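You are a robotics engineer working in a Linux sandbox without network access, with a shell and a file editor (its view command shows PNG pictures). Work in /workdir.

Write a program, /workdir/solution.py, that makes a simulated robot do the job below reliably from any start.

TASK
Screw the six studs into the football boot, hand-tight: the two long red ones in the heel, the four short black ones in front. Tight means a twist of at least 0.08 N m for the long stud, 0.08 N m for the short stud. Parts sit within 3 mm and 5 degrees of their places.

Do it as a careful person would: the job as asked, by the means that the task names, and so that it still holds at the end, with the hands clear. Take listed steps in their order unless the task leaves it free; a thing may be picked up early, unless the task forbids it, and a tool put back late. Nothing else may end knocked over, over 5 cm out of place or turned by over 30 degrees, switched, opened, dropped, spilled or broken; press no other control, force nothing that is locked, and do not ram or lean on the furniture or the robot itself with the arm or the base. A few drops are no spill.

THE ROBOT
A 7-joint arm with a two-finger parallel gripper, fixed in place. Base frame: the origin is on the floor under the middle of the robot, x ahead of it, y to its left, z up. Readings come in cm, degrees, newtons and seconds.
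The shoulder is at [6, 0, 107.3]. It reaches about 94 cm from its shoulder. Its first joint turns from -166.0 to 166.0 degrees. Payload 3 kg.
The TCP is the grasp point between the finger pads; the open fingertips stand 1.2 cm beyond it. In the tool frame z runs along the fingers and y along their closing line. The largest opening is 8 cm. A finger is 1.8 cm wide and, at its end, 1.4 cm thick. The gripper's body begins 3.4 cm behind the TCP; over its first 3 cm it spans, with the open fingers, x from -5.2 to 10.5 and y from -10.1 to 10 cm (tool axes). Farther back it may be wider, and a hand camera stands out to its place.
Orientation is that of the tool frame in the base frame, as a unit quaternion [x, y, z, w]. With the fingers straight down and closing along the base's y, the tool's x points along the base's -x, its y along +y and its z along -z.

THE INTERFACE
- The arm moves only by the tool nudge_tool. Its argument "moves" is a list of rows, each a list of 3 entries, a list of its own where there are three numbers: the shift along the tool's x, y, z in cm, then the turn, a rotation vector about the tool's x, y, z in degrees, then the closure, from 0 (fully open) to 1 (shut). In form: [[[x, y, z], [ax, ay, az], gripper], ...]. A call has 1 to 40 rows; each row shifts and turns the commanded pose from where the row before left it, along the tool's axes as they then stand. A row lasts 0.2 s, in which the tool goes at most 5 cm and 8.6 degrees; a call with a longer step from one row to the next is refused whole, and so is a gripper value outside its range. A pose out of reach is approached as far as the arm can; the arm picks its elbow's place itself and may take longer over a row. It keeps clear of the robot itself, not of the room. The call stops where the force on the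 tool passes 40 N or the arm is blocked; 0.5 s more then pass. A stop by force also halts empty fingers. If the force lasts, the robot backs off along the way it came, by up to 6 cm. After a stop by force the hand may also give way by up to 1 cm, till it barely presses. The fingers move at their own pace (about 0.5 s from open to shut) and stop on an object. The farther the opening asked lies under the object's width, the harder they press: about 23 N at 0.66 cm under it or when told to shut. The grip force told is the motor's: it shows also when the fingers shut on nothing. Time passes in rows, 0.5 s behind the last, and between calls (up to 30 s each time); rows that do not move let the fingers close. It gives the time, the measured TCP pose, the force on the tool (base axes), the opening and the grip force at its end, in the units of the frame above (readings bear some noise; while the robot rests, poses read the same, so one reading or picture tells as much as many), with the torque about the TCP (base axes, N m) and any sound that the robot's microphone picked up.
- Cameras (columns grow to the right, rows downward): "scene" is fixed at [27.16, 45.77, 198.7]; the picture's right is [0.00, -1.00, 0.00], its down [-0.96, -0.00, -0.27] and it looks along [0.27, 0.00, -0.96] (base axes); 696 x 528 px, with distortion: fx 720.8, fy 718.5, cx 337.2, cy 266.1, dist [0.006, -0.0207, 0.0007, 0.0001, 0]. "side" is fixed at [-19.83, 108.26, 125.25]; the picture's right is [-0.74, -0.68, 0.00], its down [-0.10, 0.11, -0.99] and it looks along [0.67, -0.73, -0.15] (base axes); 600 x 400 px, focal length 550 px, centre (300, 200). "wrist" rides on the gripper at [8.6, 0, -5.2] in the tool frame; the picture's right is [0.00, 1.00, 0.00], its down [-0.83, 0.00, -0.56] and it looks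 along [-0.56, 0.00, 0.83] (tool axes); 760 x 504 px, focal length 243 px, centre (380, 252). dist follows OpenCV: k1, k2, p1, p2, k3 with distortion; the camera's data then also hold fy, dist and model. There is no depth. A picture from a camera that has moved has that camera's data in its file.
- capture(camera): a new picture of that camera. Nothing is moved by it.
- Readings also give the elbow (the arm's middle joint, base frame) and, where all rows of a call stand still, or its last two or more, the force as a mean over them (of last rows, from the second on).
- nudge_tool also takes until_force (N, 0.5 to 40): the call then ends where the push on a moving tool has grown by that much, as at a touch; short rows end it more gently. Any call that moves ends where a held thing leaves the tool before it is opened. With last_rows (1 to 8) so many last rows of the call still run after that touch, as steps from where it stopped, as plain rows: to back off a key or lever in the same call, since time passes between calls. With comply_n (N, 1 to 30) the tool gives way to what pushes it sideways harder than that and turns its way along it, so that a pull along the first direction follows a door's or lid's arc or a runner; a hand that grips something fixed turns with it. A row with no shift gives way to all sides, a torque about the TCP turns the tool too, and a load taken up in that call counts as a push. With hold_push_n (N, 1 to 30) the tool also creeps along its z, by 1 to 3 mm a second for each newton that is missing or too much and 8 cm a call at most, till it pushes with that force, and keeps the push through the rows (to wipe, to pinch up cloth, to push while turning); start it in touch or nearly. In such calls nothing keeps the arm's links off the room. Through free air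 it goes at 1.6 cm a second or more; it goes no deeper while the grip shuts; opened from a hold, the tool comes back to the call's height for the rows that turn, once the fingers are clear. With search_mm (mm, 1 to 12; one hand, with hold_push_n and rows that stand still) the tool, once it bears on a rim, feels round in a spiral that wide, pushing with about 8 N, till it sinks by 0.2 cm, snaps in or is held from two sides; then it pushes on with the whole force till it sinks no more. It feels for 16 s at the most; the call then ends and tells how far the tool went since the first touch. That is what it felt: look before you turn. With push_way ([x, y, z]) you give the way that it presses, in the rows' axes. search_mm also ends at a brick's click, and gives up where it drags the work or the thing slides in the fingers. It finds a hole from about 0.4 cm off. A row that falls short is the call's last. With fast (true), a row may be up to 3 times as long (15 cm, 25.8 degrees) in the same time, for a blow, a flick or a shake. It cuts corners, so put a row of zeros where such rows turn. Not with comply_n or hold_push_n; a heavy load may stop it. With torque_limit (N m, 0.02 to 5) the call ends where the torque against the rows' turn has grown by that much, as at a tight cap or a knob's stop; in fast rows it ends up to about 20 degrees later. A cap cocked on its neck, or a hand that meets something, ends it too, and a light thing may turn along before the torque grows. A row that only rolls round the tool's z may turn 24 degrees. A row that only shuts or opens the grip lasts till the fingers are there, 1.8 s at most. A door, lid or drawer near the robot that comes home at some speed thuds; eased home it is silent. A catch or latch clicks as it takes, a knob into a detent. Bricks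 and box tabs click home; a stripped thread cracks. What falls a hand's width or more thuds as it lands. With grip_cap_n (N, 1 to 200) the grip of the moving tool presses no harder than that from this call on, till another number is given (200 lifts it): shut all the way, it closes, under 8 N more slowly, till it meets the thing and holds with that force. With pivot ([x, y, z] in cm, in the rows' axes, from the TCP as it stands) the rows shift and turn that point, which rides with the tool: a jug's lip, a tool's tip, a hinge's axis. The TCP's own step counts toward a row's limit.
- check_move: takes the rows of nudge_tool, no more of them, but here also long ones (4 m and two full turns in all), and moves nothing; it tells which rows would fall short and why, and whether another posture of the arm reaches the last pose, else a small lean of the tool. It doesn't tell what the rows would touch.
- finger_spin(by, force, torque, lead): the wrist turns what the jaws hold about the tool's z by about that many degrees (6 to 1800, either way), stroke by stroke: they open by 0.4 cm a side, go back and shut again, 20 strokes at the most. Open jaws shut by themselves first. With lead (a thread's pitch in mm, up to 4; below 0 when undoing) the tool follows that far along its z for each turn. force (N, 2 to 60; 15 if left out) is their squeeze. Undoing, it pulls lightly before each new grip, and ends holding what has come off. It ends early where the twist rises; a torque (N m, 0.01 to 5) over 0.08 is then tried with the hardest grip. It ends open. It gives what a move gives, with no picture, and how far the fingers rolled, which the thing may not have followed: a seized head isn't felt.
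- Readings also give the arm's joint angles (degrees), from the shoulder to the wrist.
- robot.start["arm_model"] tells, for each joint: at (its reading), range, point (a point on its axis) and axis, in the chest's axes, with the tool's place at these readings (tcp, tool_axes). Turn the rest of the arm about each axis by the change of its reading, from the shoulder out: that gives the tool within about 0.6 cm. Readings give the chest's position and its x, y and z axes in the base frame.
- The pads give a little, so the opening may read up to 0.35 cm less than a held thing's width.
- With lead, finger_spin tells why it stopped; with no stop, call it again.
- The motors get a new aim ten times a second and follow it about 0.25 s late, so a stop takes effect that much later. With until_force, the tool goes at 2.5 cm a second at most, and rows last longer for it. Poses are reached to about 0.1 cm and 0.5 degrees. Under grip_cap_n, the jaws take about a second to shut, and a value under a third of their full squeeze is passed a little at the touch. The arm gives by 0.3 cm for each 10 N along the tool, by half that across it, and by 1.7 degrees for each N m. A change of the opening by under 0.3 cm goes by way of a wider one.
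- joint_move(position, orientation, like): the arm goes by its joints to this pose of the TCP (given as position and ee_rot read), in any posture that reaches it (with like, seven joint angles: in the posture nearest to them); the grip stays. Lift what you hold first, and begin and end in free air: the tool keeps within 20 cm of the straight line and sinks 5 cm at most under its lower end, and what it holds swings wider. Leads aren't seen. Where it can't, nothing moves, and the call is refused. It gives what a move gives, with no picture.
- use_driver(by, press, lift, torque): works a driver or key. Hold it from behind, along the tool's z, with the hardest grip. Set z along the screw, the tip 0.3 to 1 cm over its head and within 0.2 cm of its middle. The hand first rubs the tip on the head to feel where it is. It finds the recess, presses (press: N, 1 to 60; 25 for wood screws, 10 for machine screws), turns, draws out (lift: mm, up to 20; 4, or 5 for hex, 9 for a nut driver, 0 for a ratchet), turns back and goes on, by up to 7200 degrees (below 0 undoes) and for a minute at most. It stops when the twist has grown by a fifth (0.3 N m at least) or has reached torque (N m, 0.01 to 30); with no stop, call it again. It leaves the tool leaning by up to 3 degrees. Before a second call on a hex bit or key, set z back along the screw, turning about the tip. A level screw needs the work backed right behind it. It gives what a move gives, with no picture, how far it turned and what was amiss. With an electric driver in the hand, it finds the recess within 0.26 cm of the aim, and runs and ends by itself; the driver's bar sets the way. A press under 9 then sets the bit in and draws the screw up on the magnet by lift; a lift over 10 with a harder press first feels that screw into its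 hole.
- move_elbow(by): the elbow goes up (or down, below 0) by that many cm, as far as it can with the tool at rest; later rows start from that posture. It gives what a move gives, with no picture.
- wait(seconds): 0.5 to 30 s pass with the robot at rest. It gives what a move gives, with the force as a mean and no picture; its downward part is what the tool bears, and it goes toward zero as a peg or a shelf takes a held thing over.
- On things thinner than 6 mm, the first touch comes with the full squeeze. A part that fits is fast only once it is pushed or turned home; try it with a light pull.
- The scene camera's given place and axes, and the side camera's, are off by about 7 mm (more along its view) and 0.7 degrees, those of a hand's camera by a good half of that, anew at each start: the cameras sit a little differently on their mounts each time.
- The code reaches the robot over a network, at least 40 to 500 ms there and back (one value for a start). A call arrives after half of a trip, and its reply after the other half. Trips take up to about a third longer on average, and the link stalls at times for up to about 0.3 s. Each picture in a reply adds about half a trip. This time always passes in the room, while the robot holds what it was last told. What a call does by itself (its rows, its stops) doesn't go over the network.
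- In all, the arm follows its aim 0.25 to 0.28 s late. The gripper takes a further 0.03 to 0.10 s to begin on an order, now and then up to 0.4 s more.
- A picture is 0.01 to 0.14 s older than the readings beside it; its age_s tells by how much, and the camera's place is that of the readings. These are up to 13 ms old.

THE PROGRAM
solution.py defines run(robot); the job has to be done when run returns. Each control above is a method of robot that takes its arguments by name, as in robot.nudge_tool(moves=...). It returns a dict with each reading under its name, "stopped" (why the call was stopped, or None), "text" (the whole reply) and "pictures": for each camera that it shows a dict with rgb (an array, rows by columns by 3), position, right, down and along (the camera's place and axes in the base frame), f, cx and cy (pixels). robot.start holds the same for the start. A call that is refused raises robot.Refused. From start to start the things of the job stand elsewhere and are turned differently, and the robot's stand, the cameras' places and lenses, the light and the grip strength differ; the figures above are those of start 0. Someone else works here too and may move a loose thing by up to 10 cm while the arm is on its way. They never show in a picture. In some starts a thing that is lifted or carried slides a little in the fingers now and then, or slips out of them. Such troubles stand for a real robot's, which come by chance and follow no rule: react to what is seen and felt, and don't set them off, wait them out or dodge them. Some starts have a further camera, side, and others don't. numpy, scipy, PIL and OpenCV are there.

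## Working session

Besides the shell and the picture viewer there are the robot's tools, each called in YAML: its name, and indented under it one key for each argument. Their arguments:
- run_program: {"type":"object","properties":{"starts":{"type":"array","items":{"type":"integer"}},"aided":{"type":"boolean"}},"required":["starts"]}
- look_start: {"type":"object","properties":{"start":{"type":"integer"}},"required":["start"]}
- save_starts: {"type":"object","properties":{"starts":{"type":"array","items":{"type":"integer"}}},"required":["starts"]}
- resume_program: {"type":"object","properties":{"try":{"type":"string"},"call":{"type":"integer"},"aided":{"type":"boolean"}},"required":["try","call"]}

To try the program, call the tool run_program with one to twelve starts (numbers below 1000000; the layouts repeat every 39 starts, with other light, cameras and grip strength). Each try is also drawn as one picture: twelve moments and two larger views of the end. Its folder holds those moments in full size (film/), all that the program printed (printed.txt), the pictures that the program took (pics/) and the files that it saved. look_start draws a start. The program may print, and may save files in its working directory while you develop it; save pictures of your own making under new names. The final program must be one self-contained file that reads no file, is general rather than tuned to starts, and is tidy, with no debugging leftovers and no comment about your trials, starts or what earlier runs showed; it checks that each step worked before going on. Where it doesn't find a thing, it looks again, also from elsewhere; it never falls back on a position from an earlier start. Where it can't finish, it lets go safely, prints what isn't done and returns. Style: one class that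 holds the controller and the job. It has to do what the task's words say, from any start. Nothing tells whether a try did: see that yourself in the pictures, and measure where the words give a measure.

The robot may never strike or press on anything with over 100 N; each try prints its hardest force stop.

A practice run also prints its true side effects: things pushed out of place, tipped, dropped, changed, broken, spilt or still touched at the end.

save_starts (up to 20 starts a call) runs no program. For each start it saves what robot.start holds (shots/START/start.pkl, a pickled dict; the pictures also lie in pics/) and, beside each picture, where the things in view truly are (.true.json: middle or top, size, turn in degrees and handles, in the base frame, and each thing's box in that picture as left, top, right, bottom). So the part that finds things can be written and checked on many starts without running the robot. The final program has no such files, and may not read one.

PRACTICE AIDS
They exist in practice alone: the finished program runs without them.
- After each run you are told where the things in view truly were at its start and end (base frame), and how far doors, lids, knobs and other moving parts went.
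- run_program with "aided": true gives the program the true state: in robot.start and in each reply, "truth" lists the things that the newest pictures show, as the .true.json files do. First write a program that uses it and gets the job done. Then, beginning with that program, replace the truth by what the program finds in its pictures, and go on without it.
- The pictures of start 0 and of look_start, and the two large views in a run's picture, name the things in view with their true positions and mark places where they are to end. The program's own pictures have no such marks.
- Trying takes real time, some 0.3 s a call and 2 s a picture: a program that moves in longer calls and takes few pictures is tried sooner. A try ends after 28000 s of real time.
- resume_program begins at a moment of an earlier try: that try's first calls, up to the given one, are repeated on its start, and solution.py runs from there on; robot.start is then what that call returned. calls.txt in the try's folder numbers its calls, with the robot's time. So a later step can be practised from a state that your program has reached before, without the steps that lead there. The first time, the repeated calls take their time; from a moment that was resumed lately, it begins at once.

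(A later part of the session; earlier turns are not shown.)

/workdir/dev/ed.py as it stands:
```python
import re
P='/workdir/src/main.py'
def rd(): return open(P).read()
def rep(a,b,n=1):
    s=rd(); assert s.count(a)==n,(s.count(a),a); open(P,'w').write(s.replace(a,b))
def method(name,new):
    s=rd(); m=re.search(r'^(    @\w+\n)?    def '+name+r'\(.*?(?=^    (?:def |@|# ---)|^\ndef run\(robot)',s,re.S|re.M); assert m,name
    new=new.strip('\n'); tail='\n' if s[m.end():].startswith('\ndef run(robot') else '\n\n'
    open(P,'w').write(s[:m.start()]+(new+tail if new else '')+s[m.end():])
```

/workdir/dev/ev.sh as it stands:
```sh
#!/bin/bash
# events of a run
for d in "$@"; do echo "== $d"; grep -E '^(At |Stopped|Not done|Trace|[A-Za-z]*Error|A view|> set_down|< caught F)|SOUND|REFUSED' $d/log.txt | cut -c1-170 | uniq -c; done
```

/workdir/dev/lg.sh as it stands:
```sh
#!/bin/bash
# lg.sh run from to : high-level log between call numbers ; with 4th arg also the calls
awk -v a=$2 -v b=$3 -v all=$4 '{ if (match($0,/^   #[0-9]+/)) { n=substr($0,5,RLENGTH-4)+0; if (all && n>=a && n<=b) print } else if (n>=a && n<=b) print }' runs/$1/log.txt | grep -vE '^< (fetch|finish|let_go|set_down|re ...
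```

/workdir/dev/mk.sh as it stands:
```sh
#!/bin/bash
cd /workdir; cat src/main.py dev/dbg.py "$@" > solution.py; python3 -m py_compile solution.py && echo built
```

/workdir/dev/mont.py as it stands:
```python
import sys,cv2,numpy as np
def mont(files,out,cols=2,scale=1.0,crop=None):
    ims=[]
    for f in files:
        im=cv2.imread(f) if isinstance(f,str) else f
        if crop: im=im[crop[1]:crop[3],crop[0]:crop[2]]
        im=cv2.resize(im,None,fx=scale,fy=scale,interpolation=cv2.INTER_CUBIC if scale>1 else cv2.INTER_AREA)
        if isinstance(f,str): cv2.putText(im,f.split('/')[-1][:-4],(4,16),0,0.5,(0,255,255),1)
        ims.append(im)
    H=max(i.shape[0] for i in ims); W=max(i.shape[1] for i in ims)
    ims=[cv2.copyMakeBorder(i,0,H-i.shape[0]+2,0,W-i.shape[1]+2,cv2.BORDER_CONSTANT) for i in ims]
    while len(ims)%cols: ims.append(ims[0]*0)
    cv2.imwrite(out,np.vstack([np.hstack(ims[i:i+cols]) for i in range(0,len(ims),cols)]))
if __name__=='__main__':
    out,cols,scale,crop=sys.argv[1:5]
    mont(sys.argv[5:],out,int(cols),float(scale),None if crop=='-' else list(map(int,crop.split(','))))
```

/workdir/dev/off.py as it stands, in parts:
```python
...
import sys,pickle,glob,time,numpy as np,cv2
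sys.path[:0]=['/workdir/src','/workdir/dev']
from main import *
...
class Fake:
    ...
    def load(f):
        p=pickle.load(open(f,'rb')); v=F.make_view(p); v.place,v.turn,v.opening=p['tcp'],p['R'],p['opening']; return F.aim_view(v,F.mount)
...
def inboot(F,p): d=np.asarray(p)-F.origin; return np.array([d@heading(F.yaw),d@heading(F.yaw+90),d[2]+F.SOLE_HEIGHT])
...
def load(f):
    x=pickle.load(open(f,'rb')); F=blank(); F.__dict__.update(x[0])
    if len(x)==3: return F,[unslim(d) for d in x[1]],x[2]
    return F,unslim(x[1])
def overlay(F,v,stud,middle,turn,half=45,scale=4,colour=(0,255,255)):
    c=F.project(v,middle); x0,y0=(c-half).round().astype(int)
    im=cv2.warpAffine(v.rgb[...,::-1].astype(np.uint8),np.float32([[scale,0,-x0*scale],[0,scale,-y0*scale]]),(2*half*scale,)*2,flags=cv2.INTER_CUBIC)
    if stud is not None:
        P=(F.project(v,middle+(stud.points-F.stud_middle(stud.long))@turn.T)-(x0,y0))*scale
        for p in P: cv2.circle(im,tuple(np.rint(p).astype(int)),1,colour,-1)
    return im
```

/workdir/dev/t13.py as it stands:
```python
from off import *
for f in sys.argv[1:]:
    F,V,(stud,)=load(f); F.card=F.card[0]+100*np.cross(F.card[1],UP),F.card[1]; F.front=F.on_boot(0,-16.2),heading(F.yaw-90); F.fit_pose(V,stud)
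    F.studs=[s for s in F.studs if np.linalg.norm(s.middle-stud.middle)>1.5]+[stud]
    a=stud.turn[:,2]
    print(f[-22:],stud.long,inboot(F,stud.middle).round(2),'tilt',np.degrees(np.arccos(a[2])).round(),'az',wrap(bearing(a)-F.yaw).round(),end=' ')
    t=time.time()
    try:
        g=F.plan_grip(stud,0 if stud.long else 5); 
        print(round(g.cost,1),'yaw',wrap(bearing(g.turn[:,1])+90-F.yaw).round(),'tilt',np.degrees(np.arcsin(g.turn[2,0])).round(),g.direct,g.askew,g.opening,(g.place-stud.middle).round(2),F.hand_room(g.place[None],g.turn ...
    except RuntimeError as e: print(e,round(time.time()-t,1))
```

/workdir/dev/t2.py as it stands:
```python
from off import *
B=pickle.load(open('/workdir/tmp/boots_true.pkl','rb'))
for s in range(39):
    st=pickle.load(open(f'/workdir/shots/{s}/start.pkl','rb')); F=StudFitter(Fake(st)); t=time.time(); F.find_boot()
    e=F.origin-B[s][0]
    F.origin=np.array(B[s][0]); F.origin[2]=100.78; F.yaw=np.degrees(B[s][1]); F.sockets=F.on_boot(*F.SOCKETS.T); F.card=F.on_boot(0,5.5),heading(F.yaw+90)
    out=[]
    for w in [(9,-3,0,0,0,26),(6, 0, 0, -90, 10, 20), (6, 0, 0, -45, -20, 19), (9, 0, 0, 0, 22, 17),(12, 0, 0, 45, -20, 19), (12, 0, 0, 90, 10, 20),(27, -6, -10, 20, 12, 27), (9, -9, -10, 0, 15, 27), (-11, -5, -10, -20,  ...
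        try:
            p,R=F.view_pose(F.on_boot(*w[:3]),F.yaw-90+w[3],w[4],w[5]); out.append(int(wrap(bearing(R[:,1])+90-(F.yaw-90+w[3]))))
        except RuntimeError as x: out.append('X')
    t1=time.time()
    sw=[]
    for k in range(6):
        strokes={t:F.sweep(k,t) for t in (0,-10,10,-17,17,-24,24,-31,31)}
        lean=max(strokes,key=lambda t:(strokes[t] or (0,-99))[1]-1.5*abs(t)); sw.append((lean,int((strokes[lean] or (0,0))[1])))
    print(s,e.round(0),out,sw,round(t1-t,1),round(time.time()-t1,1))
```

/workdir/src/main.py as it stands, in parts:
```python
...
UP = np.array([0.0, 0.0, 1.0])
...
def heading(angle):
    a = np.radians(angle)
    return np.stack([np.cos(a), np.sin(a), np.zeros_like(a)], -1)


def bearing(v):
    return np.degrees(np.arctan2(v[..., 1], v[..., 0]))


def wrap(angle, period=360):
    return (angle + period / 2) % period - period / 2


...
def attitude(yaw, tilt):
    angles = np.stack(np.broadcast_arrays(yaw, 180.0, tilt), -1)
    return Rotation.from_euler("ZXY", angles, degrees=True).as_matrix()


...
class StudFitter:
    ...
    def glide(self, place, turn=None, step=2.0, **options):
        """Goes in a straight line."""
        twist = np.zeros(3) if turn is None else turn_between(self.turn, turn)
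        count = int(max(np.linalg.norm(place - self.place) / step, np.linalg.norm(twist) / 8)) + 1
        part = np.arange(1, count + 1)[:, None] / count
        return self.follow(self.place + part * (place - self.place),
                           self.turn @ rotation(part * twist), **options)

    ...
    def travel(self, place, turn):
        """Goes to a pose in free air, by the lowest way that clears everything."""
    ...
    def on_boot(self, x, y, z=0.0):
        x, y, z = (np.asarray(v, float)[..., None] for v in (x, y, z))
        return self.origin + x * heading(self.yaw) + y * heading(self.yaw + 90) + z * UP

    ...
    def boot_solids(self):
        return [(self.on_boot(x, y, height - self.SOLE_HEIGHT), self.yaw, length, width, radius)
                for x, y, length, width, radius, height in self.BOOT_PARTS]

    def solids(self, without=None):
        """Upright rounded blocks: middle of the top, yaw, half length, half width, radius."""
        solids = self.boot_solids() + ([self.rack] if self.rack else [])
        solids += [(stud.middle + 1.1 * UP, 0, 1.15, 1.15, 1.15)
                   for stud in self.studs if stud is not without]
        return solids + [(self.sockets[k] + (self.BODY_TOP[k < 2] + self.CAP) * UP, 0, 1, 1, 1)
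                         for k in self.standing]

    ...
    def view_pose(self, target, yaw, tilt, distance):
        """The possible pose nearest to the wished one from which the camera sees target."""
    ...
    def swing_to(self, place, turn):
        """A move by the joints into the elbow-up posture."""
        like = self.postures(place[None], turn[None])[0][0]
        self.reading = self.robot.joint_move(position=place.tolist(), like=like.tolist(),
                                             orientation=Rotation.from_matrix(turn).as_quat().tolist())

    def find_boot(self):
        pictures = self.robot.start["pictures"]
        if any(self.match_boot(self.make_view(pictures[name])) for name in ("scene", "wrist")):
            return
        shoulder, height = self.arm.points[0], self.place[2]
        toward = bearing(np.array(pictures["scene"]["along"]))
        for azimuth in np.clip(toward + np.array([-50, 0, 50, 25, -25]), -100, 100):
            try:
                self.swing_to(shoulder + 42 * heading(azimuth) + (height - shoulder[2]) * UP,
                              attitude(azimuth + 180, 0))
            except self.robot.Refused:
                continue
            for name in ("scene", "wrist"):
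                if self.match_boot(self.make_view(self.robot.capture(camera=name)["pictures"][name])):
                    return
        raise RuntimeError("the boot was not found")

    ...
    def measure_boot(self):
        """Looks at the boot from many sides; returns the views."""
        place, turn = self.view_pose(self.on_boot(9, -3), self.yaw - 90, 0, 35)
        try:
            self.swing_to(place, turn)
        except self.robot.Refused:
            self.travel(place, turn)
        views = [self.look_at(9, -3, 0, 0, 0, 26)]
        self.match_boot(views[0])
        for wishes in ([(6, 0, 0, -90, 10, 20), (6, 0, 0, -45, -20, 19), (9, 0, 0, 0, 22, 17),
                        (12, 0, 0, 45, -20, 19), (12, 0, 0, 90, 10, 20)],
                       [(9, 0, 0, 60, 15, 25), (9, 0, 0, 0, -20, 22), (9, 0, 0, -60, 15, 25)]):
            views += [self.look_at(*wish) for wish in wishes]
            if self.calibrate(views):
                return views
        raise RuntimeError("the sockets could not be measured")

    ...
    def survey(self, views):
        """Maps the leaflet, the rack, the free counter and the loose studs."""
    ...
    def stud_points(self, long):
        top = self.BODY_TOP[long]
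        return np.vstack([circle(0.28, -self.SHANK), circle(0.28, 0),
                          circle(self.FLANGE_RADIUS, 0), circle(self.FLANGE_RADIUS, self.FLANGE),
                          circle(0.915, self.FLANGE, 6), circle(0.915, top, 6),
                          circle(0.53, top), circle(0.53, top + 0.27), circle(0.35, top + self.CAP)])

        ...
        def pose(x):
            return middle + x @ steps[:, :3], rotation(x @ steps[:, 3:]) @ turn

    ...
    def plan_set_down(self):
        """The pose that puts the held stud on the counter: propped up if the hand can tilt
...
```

```bash
cd /workdir && cat > tmp/e.py <<'EOF'
import sys; sys.path.insert(0,'/workdir/dev')
from ed import *
rep('''    def find_boot(self):
''','''    def leave_start(self, place, turn):
        """Goes to the first pose. An arm behind the camera's mast goes round it, back and inward."""
        shoulder = self.arm.points[0]
        x, y, _ = self.place - shoulder
        for azimuth, radius, height in ((165, 42, 31), (180, 26, 36), (190, 10, 39), (30, 12, 39), (30, 30, 33)):
            try:
                return self.swing_to(place, turn)
            except self.robot.Refused:
                if x > -10:
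                    break
                self.glide(shoulder + radius * heading(np.sign(y) * azimuth) + height * UP,
                           attitude(-100 * np.sign(y), 0), step=3.5)
        self.travel(place, turn)

    def find_boot(self):
''')
rep('''        place, turn = self.view_pose(self.on_boot(9, -3), self.yaw - 90, 0, 35)
        try:
            self.swing_to(place, turn)
        except self.robot.Refused:
            self.travel(place, turn)
''','''        self.leave_start(*self.view_pose(self.on_boot(9, -3), self.yaw - 90, 0, 35))
''')
rep('''        solids = self.boot_solids() + ([self.rack] if self.rack else [])
''','''        unmapped_rear = self.on_boot(0, 54, self.CARD_HEIGHT - self.SOLE_HEIGHT), self.yaw, 100, 30, 0.1
        solids = self.boot_solids() + [unmapped_rear] + ([self.rack] if self.rack else [])
''')
EOF
python3 tmp/e.py && dev/mk.sh && cd dev && sed -i 's/F.card=F.on_boot(0,5.5)/F.card=F.on_boot(100,5.5)/' t2.py && cat > t17.py <<'EOF'
from off import *
# set-down plans offline
for s in (25,33,37,28,13):
    f=sorted(glob.glob(f'/workdir/runs/013_start{s}/x*_survey.pkl'))[0]
    F,V,_=load(f); F.front=F.on_boot(0,-100),heading(F.yaw-90); F.survey(V)
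    for lean in (75,150,-124):
        st=Record(long=True,points=F.stud_points(True)); axis=np.array([np.sin(np.radians(lean)),0,-np.cos(np.radians(lean))])
        st.turn=np.column_stack([(0,1,0),np.cross(axis,(0,1,0)),axis]); st.middle=np.array([0,0,0.5]); F.held=st
        t=time.time()
        try:
            p,R=F.plan_set_down(); a=R@axis
            print(s,lean,inboot(F,p).round(1),'yaw',wrap(bearing(R[:,1])+90-F.yaw).round(),'tilt',np.degrees(np.arcsin(R[2,0])).round(),'slant',np.degrees(np.arccos(a[2])).round(),'az',wrap(bearing(a)-F.yaw).round(),round(time.time()-t,1))
        except RuntimeError as e: print(s,lean,e)
EOF
python3 t17.py
```

```text
built
25 75 [ 31.3 -12.2   1.6] yaw 145.0 tilt 39.0 slant 36.0 az 145.0 0.3
25 150 [ 31.3 -12.2   1.4] yaw 145.0 tilt 39.0 slant 111.0 az 145.0 0.3
25 -124 [ 30.8 -12.2   1.3] yaw -135.0 tilt -27.0 slant 97.0 az 45.0 0.3
33 75 [ 31.3 -10.2   1.6] yaw 145.0 tilt 39.0 slant 36.0 az 145.0 0.3
33 150 [31.2 -9.8  1.3] yaw -135.0 tilt 42.0 slant 108.0 az -135.0 0.2
33 -124 [ 30.9 -10.    1.5] yaw -175.0 tilt -9.0 slant 115.0 az 5.0 0.2
37 75 [ 31.3 -12.9   1.6] yaw -155.0 tilt 39.0 slant 36.0 az -155.0 0.3
37 150 [ 31.3 -12.9   1.4] yaw -155.0 tilt 39.0 slant 111.0 az -155.0 0.3
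37 -124 [ 30.9 -13.1   1.4] yaw -135.0 tilt -24.0 slant 100.0 az 45.0 0.3
28 75 [ 31.2 -11.8   1.6] yaw -130.0 tilt 39.0 slant 36.0 az -130.0 0.3
28 150 [ 30.7 -12.2   1.3] yaw 30.0 tilt 42.0 slant 108.0 az 30.0 0.3
28 -124 [26.9 11.   1.5] yaw -170.0 tilt -9.0 slant 115.0 az 10.0 0.3
13 75 [-16.3  -8.1   1.6] yaw 20.0 tilt 39.0 slant 36.0 az 20.0 0.7
13 150 [-16.3  -8.1   1.4] yaw 20.0 tilt 39.0 slant 111.0 az 20.0 0.7
13 -124 [-16.2  -8.1   1.4] yaw -160.0 tilt -24.0 slant 100.0 az 20.0 0.6
```

run_program:
  starts: [13,25,33,28,30,37,16,34,36,38,3,17]

```text
start 13: the program ran to its end; ended at 948 s after 538 calls; force stops 0; side effects: none; picture: runs/017_start13/film.png
truly, at the start (base frame, cm): long stud middle [21.6, 57.6, 91.2], turned 39.0 degrees; long stud middle [43.5, 55.3, 92.3], turned 2.0 degrees; short stud middle [10.9, 69.6, 91.0], turned 81.0 degrees; short stud middle [28.5, 54.8, 92.0], turned 2.0 degrees; short stud middle [33.5, 55.0, 92.0], turned 2.0 degrees; short stud middle [38.5, 55.2, 92.0], turned 2.0 degrees
truly, at the end (base frame, cm): long stud middle [20.7, 63.1, 101.5], turned -119.0 degrees; long stud middle [20.7, 67.6, 101.5], turned 170.0 degrees; short stud middle [38.8, 67.8, 101.2], turned -52.0 degrees; short stud middle [33.0, 62.5, 101.2], turned -172.0 degrees; short stud middle [33.0, 68.3, 101.2], turned 140.0 degrees; short stud middle [38.8, 62.4, 101.2], turned 129.0 degrees; stud block middle [31.1, 54.9, 90.8], turned 2.0 degrees; leaflet middle [6.2, 86.9, 103.3], turned 0.0 degrees; soap dispenser pump middle [43.1, 96.6, 105.8], slid to -0.0 (shut 0.0, open 1.3)
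truly, parts that move: soap dispenser pump slides from 0 (shut) to 13 (open) mm: -0 at the start, -0 to -0 on the way, -0 at the end; right shoe cupboard door turns from 0 (shut) to 108 (open) degrees: 0 at the start, 0 to 0 on the way, 0 at the end; left shoe cupboard door turns from 0 (shut) to 108 (open) degrees: 0 at the start, 0 to 0 on the way, 0 at the end
done [0, 1, 2, 3, 4, 5] calls 538 clock 947.7

start 25: the program ran to its end; ended at 959 s after 441 calls; force stops 0; side effects: none; picture: runs/017_start25/film.png
truly, at the start (base frame, cm): long stud middle [14.3, 67.8, 91.2], turned -100.0 degrees; long stud middle [48.3, 52.0, 91.2], turned -137.0 degrees; short stud middle [13.1, 70.9, 91.0], turned -59.0 degrees; short stud middle [26.4, 58.3, 92.0], turned -45.0 degrees; short stud middle [30.0, 54.7, 92.0], turned -45.0 degrees; short stud middle [33.5, 51.2, 92.0], turned -45.0 degrees
truly, at the end (base frame, cm): long stud middle [30.6, 72.1, 101.5], turned -131.0 degrees; long stud middle [27.4, 68.9, 101.5], turned -136.0 degrees; short stud middle [43.6, 59.4, 101.2], turned -170.0 degrees; short stud middle [39.8, 63.8, 101.2], turned -169.0 degrees; short stud middle [35.7, 59.7, 101.2], turned -170.0 degrees; short stud middle [39.7, 55.6, 101.2], turned 131.0 degrees; stud block middle [28.2, 56.5, 90.8], turned -45.0 degrees; leaflet middle [36.0, 89.3, 103.3], turned -47.0 degrees; soap dispenser pump middle [67.0, 76.7, 105.8], slid to -0.0 (shut 0.0, open 1.3)
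truly, parts that move: soap dispenser pump slides from 0 (shut) to 13 (open) mm: -0 at the start, -0 to -0 on the way, -0 at the end; right shoe cupboard door turns from 0 (shut) to 108 (open) degrees: 0 at the start, 0 to 0 on the way, 0 at the end
done [0, 1, 2, 3, 4, 5] calls 441 clock 958.4

start 33: the program ran to its end; ended at 1252 s after 670 calls; force stops 0; side effects: none; picture: runs/017_start33/film.png
truly, at the start (base frame, cm): long stud middle [20.7, 69.4, 92.3], turned -45.0 degrees; long stud middle [38.8, 48.0, 90.9], turned -27.0 degrees; short stud middle [12.1, 77.6, 90.9], turned 55.0 degrees; short stud middle [24.3, 65.8, 92.0], turned -45.0 degrees; short stud middle [27.8, 62.3, 92.0], turned -45.0 degrees; short stud middle [31.3, 58.8, 92.0], turned -45.0 degrees
truly, at the end (base frame, cm): long stud middle [30.6, 79.2, 101.5], turned 21.0 degrees; long stud middle [27.4, 76.0, 101.5], turned 105.0 degrees; short stud middle [43.6, 66.5, 101.2], turned -70.0 degrees; short stud middle [39.7, 62.7, 101.2], turned -170.0 degrees; short stud middle [35.7, 66.8, 101.2], turned -170.0 degrees; short stud middle [39.8, 70.9, 101.2], turned 20.0 degrees; stud block middle [26.0, 64.0, 90.8], turned -45.0 degrees; leaflet middle [39.0, 94.7, 103.3], turned -45.0 degrees; soap dispenser pump middle [67.0, 83.8, 105.8], slid to -0.0 (shut 0.0, open 1.3)
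truly, parts that move: soap dispenser pump slides from 0 (shut) to 13 (open) mm: -0 at the start, -0 to -0 on the way, -0 at the end; right shoe cupboard door turns from 0 (shut) to 108 (open) degrees: 0 at the start, 0 to 0 on the way, 0 at the end
done [0, 1, 2, 3, 4, 5] calls 670 clock 1251.6

start 28: the program ran to its end; ended at 798 s after 409 calls; force stops 0; side effects: none; picture: runs/017_start28/film.png
truly, at the start (base frame, cm): long stud middle [48.9, 45.0, 92.3], turned -85.0 degrees; long stud middle [63.0, 18.7, 91.2], turned -89.0 degrees; short stud middle [52.1, 56.0, 91.0], turned -82.0 degrees; short stud middle [49.4, 40.0, 92.0], turned -85.0 degrees; short stud middle [49.8, 35.0, 92.0], turned -85.0 degrees; short stud middle [50.3, 30.1, 92.0], turned -85.0 degrees; stud block middle [49.6, 37.5, 90.8], turned -85.0 degrees
truly, at the end (base frame, cm): long stud middle [62.6, 44.4, 101.5], turned 172.0 degrees; long stud middle [58.1, 44.4, 101.5], turned -21.0 degrees; short stud middle [62.8, 26.2, 101.2], turned 151.0 degrees; short stud middle [57.5, 32.0, 101.2], turned 161.0 degrees; short stud middle [63.3, 32.0, 101.2], turned 161.0 degrees; short stud middle [57.4, 26.2, 101.2], turned 139.0 degrees; stud block middle [49.6, 37.6, 90.8], turned -85.0 degrees; leaflet middle [83.5, 56.3, 103.3], turned -104.0 degrees; soap dispenser pump middle [91.6, 21.9, 105.8], slid to -0.0 (shut 0.0, open 1.3)
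truly, parts that move: soap dispenser pump slides from 0 (shut) to 13 (open) mm: -0 at the start, -0 to -0 on the way, -0 at the end; right shoe cupboard door turns from 0 (shut) to 108 (open) degrees: 0 at the start, 0 to 0 on the way, 0 at the end
done [0, 1, 2, 3, 4, 5] calls 409 clock 797.9

start 30: the program ran to its end; ended at 798 s after 425 calls; force stops 0; side effects: none; picture: runs/017_start30/film.png
truly, at the start (base frame, cm): long stud middle [55.8, 29.4, 92.3], turned -89.0 degrees; long stud middle [60.9, 2.9, 91.2], turned -28.0 degrees; short stud middle [55.5, 40.2, 91.0], turned 142.0 degrees; short stud middle [56.0, 24.4, 92.0], turned -89.0 degrees; short stud middle [56.1, 19.4, 92.0], turned -89.0 degrees; short stud middle [56.2, 14.4, 92.0], turned -89.0 degrees; stud block middle [56.0, 21.9, 90.8], turned -89.0 degrees
truly, at the end (base frame, cm): long stud middle [67.6, 29.3, 101.5], turned 161.0 degrees; long stud middle [63.1, 29.3, 101.5], turned 99.0 degrees; short stud middle [62.4, 11.2, 101.2], turned -99.0 degrees; short stud middle [67.8, 11.2, 101.2], turned 73.0 degrees; short stud middle [62.5, 16.9, 101.2], turned 153.0 degrees; short stud middle [68.3, 16.9, 101.2], turned -80.0 degrees; stud block middle [56.0, 21.9, 90.8], turned -89.0 degrees; leaflet middle [86.2, 38.7, 103.3], turned -89.0 degrees; soap dispenser pump middle [96.6, 6.8, 105.8], slid to -0.0 (shut 0.0, open 1.3)
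truly, parts that move: soap dispenser pump slides from 0 (shut) to 13 (open) mm: -0 at the start, -0 to -0 on the way, -0 at the end; right shoe cupboard door turns from 0 (shut) to 108 (open) degrees: 0 at the start, 0 to 0 on the way, 0 at the end; left shoe cupboard door turns from 0 (shut) to 108 (open) degrees: 0 at the start, 0 to 0 on the way, 0 at the end
done [0, 1, 2, 3, 4, 5] calls 425 clock 797.9

start 37: the program ran to its end; ended at 952 s after 495 calls; force stops 0; side effects: none; picture: runs/017_start37/film.png
truly, at the start (base frame, cm): long stud middle [4.3, 70.3, 90.9], turned -131.0 degrees; long stud middle [31.4, 48.5, 91.2], turned -179.0 degrees; short stud middle [2.2, 82.1, 91.0], turned 165.0 degrees; short stud middle [15.6, 62.3, 92.0], turned -45.0 degrees; short stud middle [18.5, 54.4, 90.9], turned -27.0 degrees; short stud middle [22.7, 55.3, 92.0], turned -45.0 degrees; stud block middle [17.4, 60.6, 90.8], turned -45.0 degrees
truly, at the end (base frame, cm): long stud middle [16.8, 72.4, 101.5], turned -65.0 degrees; long stud middle [20.0, 75.6, 101.5], turned -30.0 degrees; short stud middle [29.1, 59.1, 101.2], turned -148.0 degrees; short stud middle [25.1, 63.3, 101.2], turned -171.0 degrees; short stud middle [32.9, 62.9, 101.2], turned -83.0 degrees; short stud middle [29.2, 67.4, 101.2], turned 140.0 degrees; stud block middle [17.3, 60.6, 90.8], turned -45.0 degrees; leaflet middle [18.7, 97.8, 103.3], turned -38.0 degrees; soap dispenser pump middle [56.4, 80.2, 105.8], slid to -0.0 (shut 0.0, open 1.3)
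truly, parts that move: soap dispenser pump slides from 0 (shut) to 13 (open) mm: -0 at the start, -0 to -0 on the way, -0 at the end; right shoe cupboard door turns from 0 (shut) to 108 (open) degrees: 0 at the start, 0 to 0 on the way, 0 at the end; left shoe cupboard door turns from 0 (shut) to 108 (open) degrees: 0 at the start, 0 to 0 on the way, 0 at the end
done [0, 1, 2, 3, 4, 5] calls 495 clock 951.6

start 16: the program ran to its end; ended at 1087 s after 481 calls; force stops 0; side effects: none; picture: runs/017_start16/film.png
truly, at the start (base frame, cm): long stud middle [14.5, 62.8, 92.3], turned -46.0 degrees; long stud middle [32.0, 44.5, 91.2], turned 130.0 degrees; short stud middle [11.1, 66.4, 92.0], turned -46.0 degrees; short stud middle [18.0, 59.2, 92.0], turned -46.0 degrees; short stud middle [21.5, 55.6, 92.0], turned -46.0 degrees; short stud middle [26.9, 43.9, 90.9], turned 128.0 degrees
truly, at the end (base frame, cm): long stud middle [23.5, 72.1, 101.5], turned -150.0 degrees; long stud middle [20.3, 68.9, 101.5], turned -30.0 degrees; short stud middle [32.7, 55.6, 101.2], turned 174.0 degrees; short stud middle [28.6, 59.7, 101.2], turned 143.0 degrees; short stud middle [32.7, 63.8, 101.2], turned -158.0 degrees; short stud middle [36.5, 59.4, 101.2], turned -173.0 degrees; stud block middle [19.8, 57.4, 90.8], turned -46.0 degrees; leaflet middle [30.0, 91.5, 103.3], turned -47.0 degrees; soap dispenser pump middle [59.9, 76.7, 105.8], slid to -0.0 (shut 0.0, open 1.3)
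truly, parts that move: soap dispenser pump slides from 0 (shut) to 13 (open) mm: -0 at the start, -0 to -0 on the way, -0 at the end; right shoe cupboard door turns from 0 (shut) to 108 (open) degrees: 0 at the start, 0 to 0 on the way, 0 at the end
done [0, 1, 2, 3, 4, 5] calls 481 clock 1086.7

start 34: the program ran to its end; ended at 763 s after 398 calls; force stops 0; side effects: none; picture: runs/017_start34/film.png
truly, at the start (base frame, cm): long stud middle [18.9, 57.3, 92.3], turned -40.0 degrees; long stud middle [37.8, 42.3, 90.9], turned 69.0 degrees; short stud middle [15.0, 60.5, 92.0], turned -40.0 degrees; short stud middle [22.7, 54.1, 92.0], turned -40.0 degrees; short stud middle [26.5, 50.8, 92.0], turned -40.0 degrees; short stud middle [30.4, 47.6, 92.0], turned -40.0 degrees
truly, at the end (base frame, cm): long stud middle [27.1, 68.6, 101.5], turned -161.0 degrees; long stud middle [23.9, 65.4, 101.5], turned -55.0 degrees; short stud middle [40.0, 55.9, 101.2], turned 174.0 degrees; short stud middle [36.2, 52.1, 101.2], turned -173.0 degrees; short stud middle [32.2, 56.2, 101.2], turned -157.0 degrees; short stud middle [36.3, 60.3, 101.2], turned 126.0 degrees; stud block middle [24.6, 52.4, 90.8], turned -40.0 degrees; leaflet middle [33.1, 85.5, 103.3], turned -47.0 degrees; soap dispenser pump middle [63.5, 73.2, 105.8], slid to -0.0 (shut 0.0, open 1.3)
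truly, parts that move: soap dispenser pump slides from 0 (shut) to 13 (open) mm: -0 at the start, -0 to -0 on the way, -0 at the end; right shoe cupboard door turns from 0 (shut) to 108 (open) degrees: 0 at the start, 0 to 0 on the way, 0 at the end
done [0, 1, 2, 3, 4, 5] calls 398 clock 762.7

start 36: the program ran to its end; ended at 1101 s after 545 calls; force stops 0; side effects: none; picture: runs/017_start36/film.png
truly, at the start (base frame, cm): long stud middle [18.8, 67.8, 91.2], turned 48.0 degrees; long stud middle [40.0, 45.7, 92.3], turned -46.0 degrees; short stud middle [11.7, 77.5, 91.0], turned -39.0 degrees; short stud middle [29.5, 56.5, 92.0], turned -46.0 degrees; short stud middle [33.0, 52.9, 92.0], turned -46.0 degrees; short stud middle [36.5, 49.3, 92.0], turned -46.0 degrees; stud block middle [31.3, 54.7, 90.8], turned -46.0 degrees
truly, at the end (base frame, cm): long stud middle [27.4, 68.9, 101.5], turned -42.0 degrees; long stud middle [30.6, 72.1, 101.5], turned 141.0 degrees; short stud middle [39.7, 55.6, 101.2], turned 70.0 degrees; short stud middle [35.7, 59.7, 101.2], turned -148.0 degrees; short stud middle [40.1, 49.9, 90.9], turned -67.0 degrees; short stud middle [39.8, 63.8, 101.2], turned 134.0 degrees; stud block middle [31.3, 54.7, 90.8], turned -46.0 degrees; leaflet middle [32.5, 93.9, 103.3], turned -34.0 degrees; soap dispenser pump middle [67.0, 76.7, 105.8], slid to -0.0 (shut 0.0, open 1.3)
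truly, parts that move: soap dispenser pump slides from 0 (shut) to 13 (open) mm: -0 at the start, -0 to -0 on the way, -0 at the end; right shoe cupboard door turns from 0 (shut) to 108 (open) degrees: 0 at the start, 0 to 0 on the way, 0 at the end
done [0, 1, 2, 3, 4] calls 545 clock 1100.9

start 38: the program ran to its end; ended at 762 s after 408 calls; force stops 0; side effects: none; picture: runs/017_start38/film.png
truly, at the start (base frame, cm): long stud middle [57.7, -25.5, 92.3], turned -137.0 degrees; long stud middle [42.8, -46.5, 91.2], turned -85.0 degrees; short stud middle [77.9, -22.4, 91.0], turned 34.0 degrees; short stud middle [54.1, -28.9, 92.0], turned -137.0 degrees; short stud middle [50.4, -32.3, 92.0], turned -137.0 degrees; short stud middle [46.8, -35.7, 92.0], turned -137.0 degrees; stud block middle [52.2, -30.6, 90.8], turned -137.0 degrees
truly, at the end (base frame, cm): long stud middle [68.6, -34.1, 101.5], turned 101.0 degrees; long stud middle [65.4, -30.9, 101.5], turned 41.0 degrees; short stud middle [52.1, -43.3, 101.2], turned -151.0 degrees; short stud middle [55.9, -47.1, 101.2], turned 100.0 degrees; short stud middle [60.3, -43.4, 101.2], turned 92.0 degrees; short stud middle [56.2, -39.3, 101.2], turned 30.0 degrees; stud block middle [52.2, -30.6, 90.8], turned -137.0 degrees; leaflet middle [87.4, -34.4, 103.3], turned -129.0 degrees; soap dispenser pump middle [73.2, -70.5, 105.8], slid to -0.0 (shut 0.0, open 1.3)
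truly, parts that move: soap dispenser pump slides from 0 (shut) to 13 (open) mm: -0 at the start, -0 to -0 on the way, -0 at the end; right shoe cupboard door turns from 0 (shut) to 108 (open) degrees: 0 at the start, 0 to 0 on the way, 0 at the end
done [0, 1, 2, 3, 4, 5] calls 408 clock 761.8

start 3: the program ran to its end; ended at 767 s after 441 calls; force stops 1, the hardest at 40 N; side effects: none; picture: runs/017_start3/film.png
truly, at the start (base frame, cm): long stud middle [48.9, -21.6, 92.3], turned -137.0 degrees; long stud middle [34.2, -35.2, 92.3], turned -137.0 degrees; short stud middle [55.9, -12.3, 91.0], turned 120.0 degrees; short stud middle [45.2, -25.0, 92.0], turned -137.0 degrees; short stud middle [41.5, -28.4, 92.0], turned -137.0 degrees; short stud middle [37.9, -31.8, 92.0], turned -137.0 degrees; stud block middle [43.4, -26.7, 90.8], turned -137.0 degrees
truly, at the end (base frame, cm): long stud middle [61.5, -27.1, 101.5], turned 40.0 degrees; long stud middle [58.3, -23.9, 101.5], turned 39.0 degrees; short stud middle [48.8, -40.0, 101.2], turned -150.0 degrees; short stud middle [45.0, -36.2, 101.2], turned 32.0 degrees; short stud middle [53.2, -36.3, 101.2], turned 29.0 degrees; short stud middle [49.1, -32.2, 101.2], turned 32.0 degrees; stud block middle [43.4, -26.7, 90.8], turned -137.0 degrees; leaflet middle [80.2, -35.5, 103.3], turned -128.0 degrees; soap dispenser pump middle [66.1, -63.5, 105.8], slid to -0.0 (shut 0.0, open 1.3)
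truly, parts that move: soap dispenser pump slides from 0 (shut) to 13 (open) mm: -0 at the start, -0 to -0 on the way, -0 at the end; right shoe cupboard door turns from 0 (shut) to 108 (open) degrees: 0 at the start, 0 to 0 on the way, 0 at the end; left shoe cupboard door turns from 0 (shut) to 108 (open) degrees: 0 at the start, 0 to 0 on the way, 0 at the end
done [0, 1, 2, 3, 4, 5] calls 441 clock 767.0

start 17: the program ran to its end; ended at 766 s after 416 calls; force stops 0; side effects: none; picture: runs/017_start17/film.png
truly, at the start (base frame, cm): long stud middle [6.8, 62.2, 92.3], turned -42.0 degrees; long stud middle [27.5, 41.0, 91.2], turned 159.0 degrees; short stud middle [3.1, 65.6, 92.0], turned -42.0 degrees; short stud middle [10.5, 58.9, 92.0], turned -42.0 degrees; short stud middle [14.2, 55.5, 92.0], turned -42.0 degrees; short stud middle [17.9, 52.1, 92.0], turned -42.0 degrees
truly, at the end (base frame, cm): long stud middle [20.0, 68.6, 101.5], turned -150.0 degrees; long stud middle [16.8, 65.4, 101.5], turned -39.0 degrees; short stud middle [32.9, 55.9, 101.2], turned -172.0 degrees; short stud middle [25.1, 56.2, 101.2], turned -176.0 degrees; short stud middle [29.2, 60.3, 101.2], turned -160.0 degrees; short stud middle [29.1, 52.1, 101.2], turned -158.0 degrees; stud block middle [12.4, 57.0, 90.8], turned -42.0 degrees; leaflet middle [23.5, 87.2, 103.3], turned -45.0 degrees; soap dispenser pump middle [56.4, 73.2, 105.8], slid to -0.0 (shut 0.0, open 1.3)
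truly, parts that move: soap dispenser pump slides from 0 (shut) to 13 (open) mm: -0 at the start, -0 to -0 on the way, -0 at the end; right shoe cupboard door turns from 0 (shut) to 108 (open) degrees: 0 at the start, 0 to 0 on the way, 0 at the end
done [0, 1, 2, 3, 4, 5] calls 416 clock 765.8
```

```bash
cd /workdir && dev/ev.sh runs/017*
```

```text
== runs/017_start13
      1 > set_down [] #34
      1 > set_down [] #54
      7 < caught False  cpu0.0
== runs/017_start16
      1 At the far toe socket: something is in the fingers' way
      1 > set_down [] #371
      6 < caught False  cpu0.0
== runs/017_start17
      2 < caught False  cpu0.0
== runs/017_start25
      1 > set_down [] #104
      1 > set_down [] #120
== runs/017_start28
== runs/017_start3
      1 At the near heel socket: stopped in row 10: the force on the tool passed its limit at 40 N (the readings are from after the stop); the commanded pose is now the measured 
      1 > set_down [] #38
== runs/017_start30
      1 > set_down [] #273
      1 > set_down [] #289
== runs/017_start33
      1 > set_down [] #32
      1 > set_down [] #49
      4 < caught False  cpu0.0
      1 > set_down [] #583
      1 > set_down [] #600
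      1 < caught False  cpu0.0
== runs/017_start34
      1 > set_down [] #33
== runs/017_start36
      1 > set_down [] #32
      1 > set_down [] #49
      1 < caught False  cpu0.0
      1 At the far middle socket: the stud slipped out of the fingers
      1 < caught False  cpu0.0
      8 At the far toe socket: there is no room to take the stud
      1 Not done: far toe.
== runs/017_start37
      1 > set_down [] #35
      1 At the near toe socket: the stud is not where it was
      1 > set_down [] #424
== runs/017_start38
      2 < caught False  cpu0.0
```

```bash
cd /workdir && W=210 dev/lg.sh 017_start3 24 40 1; echo; grep -n "slipped" runs/017_start36/log.txt | head -3; grep -B14 -A22 "^At the far middle" runs/017_start36/log.txt | cut -c1-200 | sed "s/, /,/g"
```

```text
   #25 t44 r20  p[34.14,-35.17,98.39] y-45 l-0.1 F[-0.7,-0.4,0.1] M-0.03 o5.99 q3 -2 q7 -186  
< fit_pose <L [34.2,-35.25,92.44] tilt0 az0 hex15>
> pick_up [<L [34.2,-35.25,92.44] tilt0 az0 hex15>,[<view>,<view>],0] #26
< plan_grip {cost: 0.56,place: [34.2,-35.25,93.18],turn: y165 l0,opening: 3.1,direct: True,askew: False} 
   #27 t46 r1  p[34.14,-35.18,98.44] y-45 l0.0 F[-0.5,-0.1,-0.7] M0.0 o3.12 q3 -2 q7 -186  
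   #28 t51 r24  p[34.16,-35.27,96.51] y165 l0.4 F[-0.3,-0.3,-0.1] M-0.03 o3.12 q3 14 q7 -38  
   #30 t52 r1  p[34.22,-35.29,96.75] y164 l-0.3 F[0.5,-0.6,-0.6] M0.01 o3.12 q3 14 q7 -38  
   #31 t55 r9 {until: 5.0} p[34.33,-35.19,93.15] y164 l0.1 F[0.8,0.0,-0.4] M-0.02 o3.12 q3 14 q7 -36  
   #32 t56 r1  p[34.19,-35.2,93.25] y165 l0.2 F[0.1,-0.8,0.0] M-0.01 o3.12 q3 14 q7 -37  
   #33 t57 r1  p[34.19,-35.2,93.25] y165 l0.2 F[0.3,-0.2,-0.1] M0.0 o1.56 q3 14 q7 -37  
   #34 t58 r6 {until: 15.0} p[34.14,-35.27,95.83] y165 l0.2 F[-0.3,-0.3,0.5] M0.01 o1.56 q3 14 q7 -38  
< pick_up True [-0.04,-0.0,0.84] axis [0.0,0.0,-1.0]
> start_thread [0] #34
   #35 t65 r28  p[58.47,-23.8,104.48] y-11 l0.5 F[-0.2,0.2,-0.1] M-0.02 o1.55 q3 19 q7 -192  
   #36 t66 r1  p[58.38,-23.91,103.87] y-10 l0.4 F[-0.6,-0.6,0.3] M0.0 o1.55 q3 26 q7 -192  
   #37 t68 r17 {until: 3.0} p[58.3,-23.86,103.11] y-10 l0.4 F[-1.0,-0.5,-0.4] M-0.01 o1.56 q3 26 q7 -193 @ 10: the force on the tool passed its limit at 40 N (the readings are from after the stop); the  
! start_thread @ 10: the force on the tool passed its limit at 40 N (the readings are from after the stop); the commanded pose is now the measured one
At the near heel socket: @ 10: the force on the tool passed its limit at 40 N (the readings are from after the stop); the commanded pose is now the measured one
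> recover [] #37
> let_go [] #37
   #38 t70 r7 {until: 8.0} p[58.3,-23.87,105.16] y-10 l0.4 F[0.5,0.4,-0.8] M-0.03 o1.56 q3 26 q7 -193  
> set_down [] #38
< plan_set_down [[65.26,-9.2,91.95],[[-0.81,0.0,-0.59],[0.0,1.0,0.0],[0.59,0.0,-0.81]]] 
   #39 t72 move_ r0 {by: 40.0} p[58.3,-23.88,105.13] y-10 l0.4 F[0.4,-0.4,-0.3] M0.0 o1.56 q3 26 q7 -193  
   #40 t78 r27  p[65.15,-9.27,93.94] y-179 l36.3 F[1.0,-0.3,0.2] M0.01 o1.56 q3 8 q7 -4  

297:! start_thread the stud slipped out of the fingers
298:! fetch the stud slipped out of the fingers
299:At the far middle socket: the stud slipped out of the fingers
   #241 t490 nudge r22  p[31.45,52.63,98.8] y15 l12.0 F[-0.2,0.4,0.9] M0.0 o6.01 q3 -9 q7 -121  
< fit_pose None <S [32.93,52.91,92.22] tilt0 az0 hex-16> cpu0.5
> pick_up [<S [32.93,52.91,92.22] tilt0 az0 hex-16>,[<view>,<view>],3] #242
< plan_grip {'cost': '4.49','place': '[32.69,52.85,93.5]','turn': 'y14 l45','opening': '3.1','direct': 'True','askew': 'False'}  cpu0.7
   #243 t494 nudge r1  p[31.42,52.62,98.82] y15 l11.9 F[0.1,-0.1,-0.8] M0.03 o3.21 q3 -9 q7 -121  
   #244 t497 nudge r9  p[30.23,52.25,95.95] y14 l45.2 F[-0.4,-0.7,0.0] M0.0 o3.12 q3 -6 q7 -62  
   #246 t500 nudge r9 {'until': 5.0} p[32.73,52.88,93.51] y14 l45.0 F[0.2,0.1,-0.1] M-0.02 o3.12 q3 -8 q7 -60  
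   #247 t502 nudge r1  p[32.73,52.91,93.52] y14 l45.0 F[-0.2,0.4,-0.7] M0.0 o1.55 q3 -8 q7 -60  
   #248 t504 nudge r6 {'until': 15.0} p[32.78,52.84,95.97] y14 l45.0 F[-0.4,0.3,-0.1] M0.02 o1.55 q3 -7 q7 -64  
< pick_up True [-0.78,0.0,1.06] axis [0.71,-0.0,-0.71] cpu1.2
> start_thread [3] #248
   #249 t506 nudge r35  p[37.28,53.62,107.56] y-23 l31.0 F[-0.6,0.2,-0.5] M0.04 o0.0 q3 -5 q7 -59 stopped in row 11: the held thing left the tool; the commanded pose is now the measured one 
! start_thread the stud slipped out of the fingers
! fetch the stud slipped out of the fingers
At the far middle socket: the stud slipped out of the fingers
> recover [] #249
> let_go [] #249
   #250 t508 nudge r4  p[35.75,53.56,109.53] y-23 l31.0 F[0.6,0.8,0.2] M0.0 o0.0 q3 -4 q7 -59  
   #251 t509 nudge r1  p[35.75,53.56,109.53] y-23 l31.0 F[0.9,0.3,-0.3] M-0.02 o2.91 q3 -4 q7 -59  
< let_go None  cpu0.0
   #252 t512 nudge r13  p[42.65,44.77,108.97] y-115 l11.8 F[-0.3,-0.5,0.7] M0.02 o2.91 q3 -9 q7 -14  
   #254 t515 nudge r6  p[27.54,56.45,109.22] y-135 l15.1 F[0.2,-0.5,-0.1] M0.01 o2.91 q3 -6 q7 20  
   #256 t517 nudge r6  p[12.15,72.14,108.16] y-155 l2.0 F[2.0,0.3,-0.2] M0.0 o2.91 q3 -3 q7 58  
   #258 t520 nudge r7  p[33.76,62.77,113.08] y-134 l10.1 F[-0.3,0.6,0.1] M0.02 o2.91 q3 -5 q7 18  
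< survey None [<S [36.3,49.36,92.43] s0.96>,<S [11.56,77.53,91.43] s0.96>,<S [39.83,49.8,91.43] s0.93>] rack [[31.18,54.71,91.63],-45.73] card 11.91 cpu4.6
< recover None  cpu5.2
> fetch [3] #259
   #260 t526 nudge r1  p[33.81,62.76,113.09] y-135 l10.1 F[-0.3,0.0,0.8] M0.0 o6.01 q3 -5 q7 18  
   #261 t528 nudge r6  p[36.43,49.42,99.05] y-120 l-0.0 F[0.6,-0.2,-0.1] M-0.04 o6.01 q3 -5 q7 -3  
   #263 t534 nudge r24  p[35.09,48.66,98.64] y30 l12.3 F[-0.4,-1.2,1.0] M-0.01 o6.01 q3 4 q7 -142  
< fit_pose None <S [36.4,49.33,92.2] tilt0 az0 hex-15> cpu0.5
> pick_up [<S [36.4,49.33,92.2] tilt0 az0 hex-15>,[<view>,<view>],3] #264
< plan_grip {'cost': '5.16','place': '[36.32,49.29,93.39]','turn': 'y-150 l-15','opening': '3.1','direct': 'True','askew': 'False'}  cpu0.8
   #265 t537 nudge r1  p[35.09,48.65,98.66] y30 l12.4 F[0.0,-0.3,0.8] M0.07 o3.23 q3 4 q7 -142  
   #266 t544 nudge r28  p[35.45,48.81,96.85] y-151 l-15.0 F[0.5,0.5,0.3] M-0.01 o3.1 q3 8 q7 44  
   #268 t547 nudge r9 {'until': 5.0} p[36.35,49.29,93.41] y-150 l-14.9 F[0.0,0.1,0.4] M-0.02 o3.1 q3 2 q7 43  
   #269 t548 nudge r1  p[36.35,49.29,93.41] y-150 l-14.9 F[-0.2,0.9,-0.1] M0.0 o1.67 q3 3 q7 43  
```

```bash
cd /workdir/dev && sed -i 's/F.card=F.card\[0\]+100\*np.cross(F.card\[1\],UP),F.card\[1\]; F.front=F.on_boot(0,-16.2),heading(F.yaw-90); //' t13.py && python3 t13.py $(ls ../runs/017_start36/x*_fit_pose.pkl | tail -3); python3 - <<'EOF'
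from off import *
ims=[]
f=sorted(glob.glob('../runs/017_start36/x*_fit_pose.pkl'))[-1]
F,V,(stud,)=load(f); print(inboot(F,F.rack[0]),F.rack[1]-F.yaw, inboot(F,F.front[0]))
for v in V: ims.append(overlay(F,v,None,stud.middle,None,half=130,scale=2))
mont(ims,'/workdir/tmp/a.png',cols=2,scale=1)
EOF
```

```text
t36/x0495_fit_pose.pkl False [22.5  -6.95  0.97] tilt 97.0 az -92.0 there is no room to take the stud 1.2
t36/x0517_fit_pose.pkl False [22.45 -6.97  0.92] tilt 98.0 az -93.0 there is no room to take the stud 1.2
t36/x0542_fit_pose.pkl False [22.47 -6.96  0.96] tilt 97.0 az -94.0 there is no room to take the stud 1.3
[12.8 -9.6  1.6] -1.0 [-3.20000000e+01 -1.64000000e+01 -1.77635684e-15]
```

View /workdir/tmp/a.png

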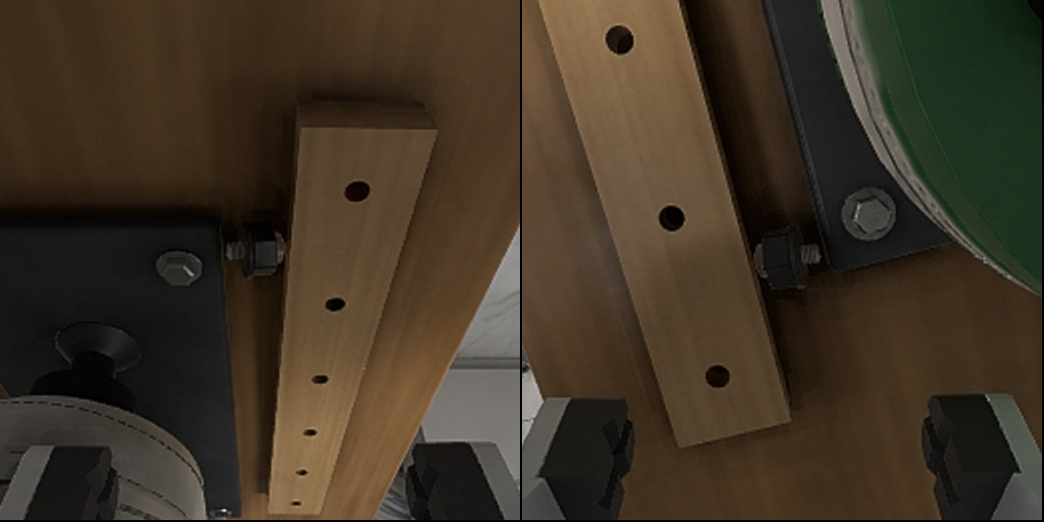

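```bash
cd /workdir && grep -B3 -m1 "passed its limit" runs/013_start30/log.txt | cut -c1-190; python3 - <<'EOF'
import re,glob,numpy as np
rows=[]
for f in sorted(glob.glob('/workdir/runs/01[237]_*/log.txt')):
    L=open(f).read().split('\n')
    for i,l in enumerate(L):
        if l.startswith('> start_thread'):
            seq=[]
            for m in L[i+1:]:
                if m.startswith(('< start_thread','! start_thread')): break
                seq.append(m)
            first=next((m for m in seq if "'until': 3.0" in m),None)
            if not first: continue
            F=np.array(eval(re.search(r'F(\[.*?\])',first).group(1))); lean=float(re.search(r' l(-?[\d.]+)',first).group(1))
            q7=int(re.search(r'q7 (-?\d+)',first).group(1)); row=re.search(r'row (\d+)',first)
            maxF=max(np.linalg.norm(eval(re.search(r'F(\[.*?\])',m).group(1))) for m in seq if ' F[' in m)
            rows.append((lean,np.linalg.norm(F),sum('caught False' in m for m in seq),int(row.group(1)) if row else -1,maxF,'limit' in first,q7))
R=np.array(rows,float); print(len(R))
for lo,hi in ((-60,-25),(-25,-10),(-10,10),(10,25),(25,40),(40,60)):
    r=R[(R[:,0]>=lo)&(R[:,0]<hi)]
    if len(r): print(lo,hi,len(r),'F',r[:,1].mean().round(1),r[:,1].max().round(1),'misses',(r[:,2]>0).sum(),r[:,2].max(),'rows',np.bincount(r[:,3].astype(int).clip(0))[6:],'maxF',r[:,4].max().round(1),'limit',r[:,5].sum())
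print(R[R[:,5]>0]); print((R[:,6]<-185).sum())
EOF
```

```text
> start_thread [3] #207
   #208 t395 nudge r6  p[67.93, 17.12, 104.71] y-20 l44.6 F[-0.4, -0.2, -0.1] M-0.01 o1.56 q3 10 q7 -88  
   #209 t396 nudge r1  p[68.02, 17.21, 103.97] y-20 l44.6 F[0.3, 0.4, -0.1] M0.0 o1.56 q3 10 q7 -87  
   #210 t398 nudge r17 {'until': 3.0} p[67.99, 17.05, 103.26] y-20 l44.6 F[-0.5, -0.8, -0.1] M-0.03 o1.57 q3 10 q7 -86 stopped in row 8: the force on the tool passed its limit at 40 N (the r
138
-60 -25 5 F 1.9 4.5 misses 0 0.0 rows [0 0 0 0 3 1 1] maxF 9.1 limit 0.0
-25 -10 23 F 1.4 4.0 misses 7 6.0 rows [2 0 0 1 1 4 6 5 3 1] maxF 20.1 limit 0.0
-10 10 91 F 1.7 6.6 misses 9 9.0 rows [ 2  0  1  7 14 24 25 14  2  1  1] maxF 16.5 limit 1.0
10 25 4 F 2.1 3.5 misses 1 9.0 rows [0 0 0 0 0 2 0 1 0 0 1] maxF 11.6 limit 0.0
25 40 4 F 1.0 1.8 misses 0 0.0 rows [0 0 0 0 1 2 0 1] maxF 5.6 limit 0.0
40 60 11 F 2.3 4.9 misses 3 6.0 rows [0 0 1 0 1 6 1 1] maxF 23.6 limit 1.0
[[  44.6           0.9486833     0.            8.            0.9486833
     1.          -86.        ]
 [   0.4           1.18743421    0.           10.            1.18743421
     1.         -193.        ]]
51
```

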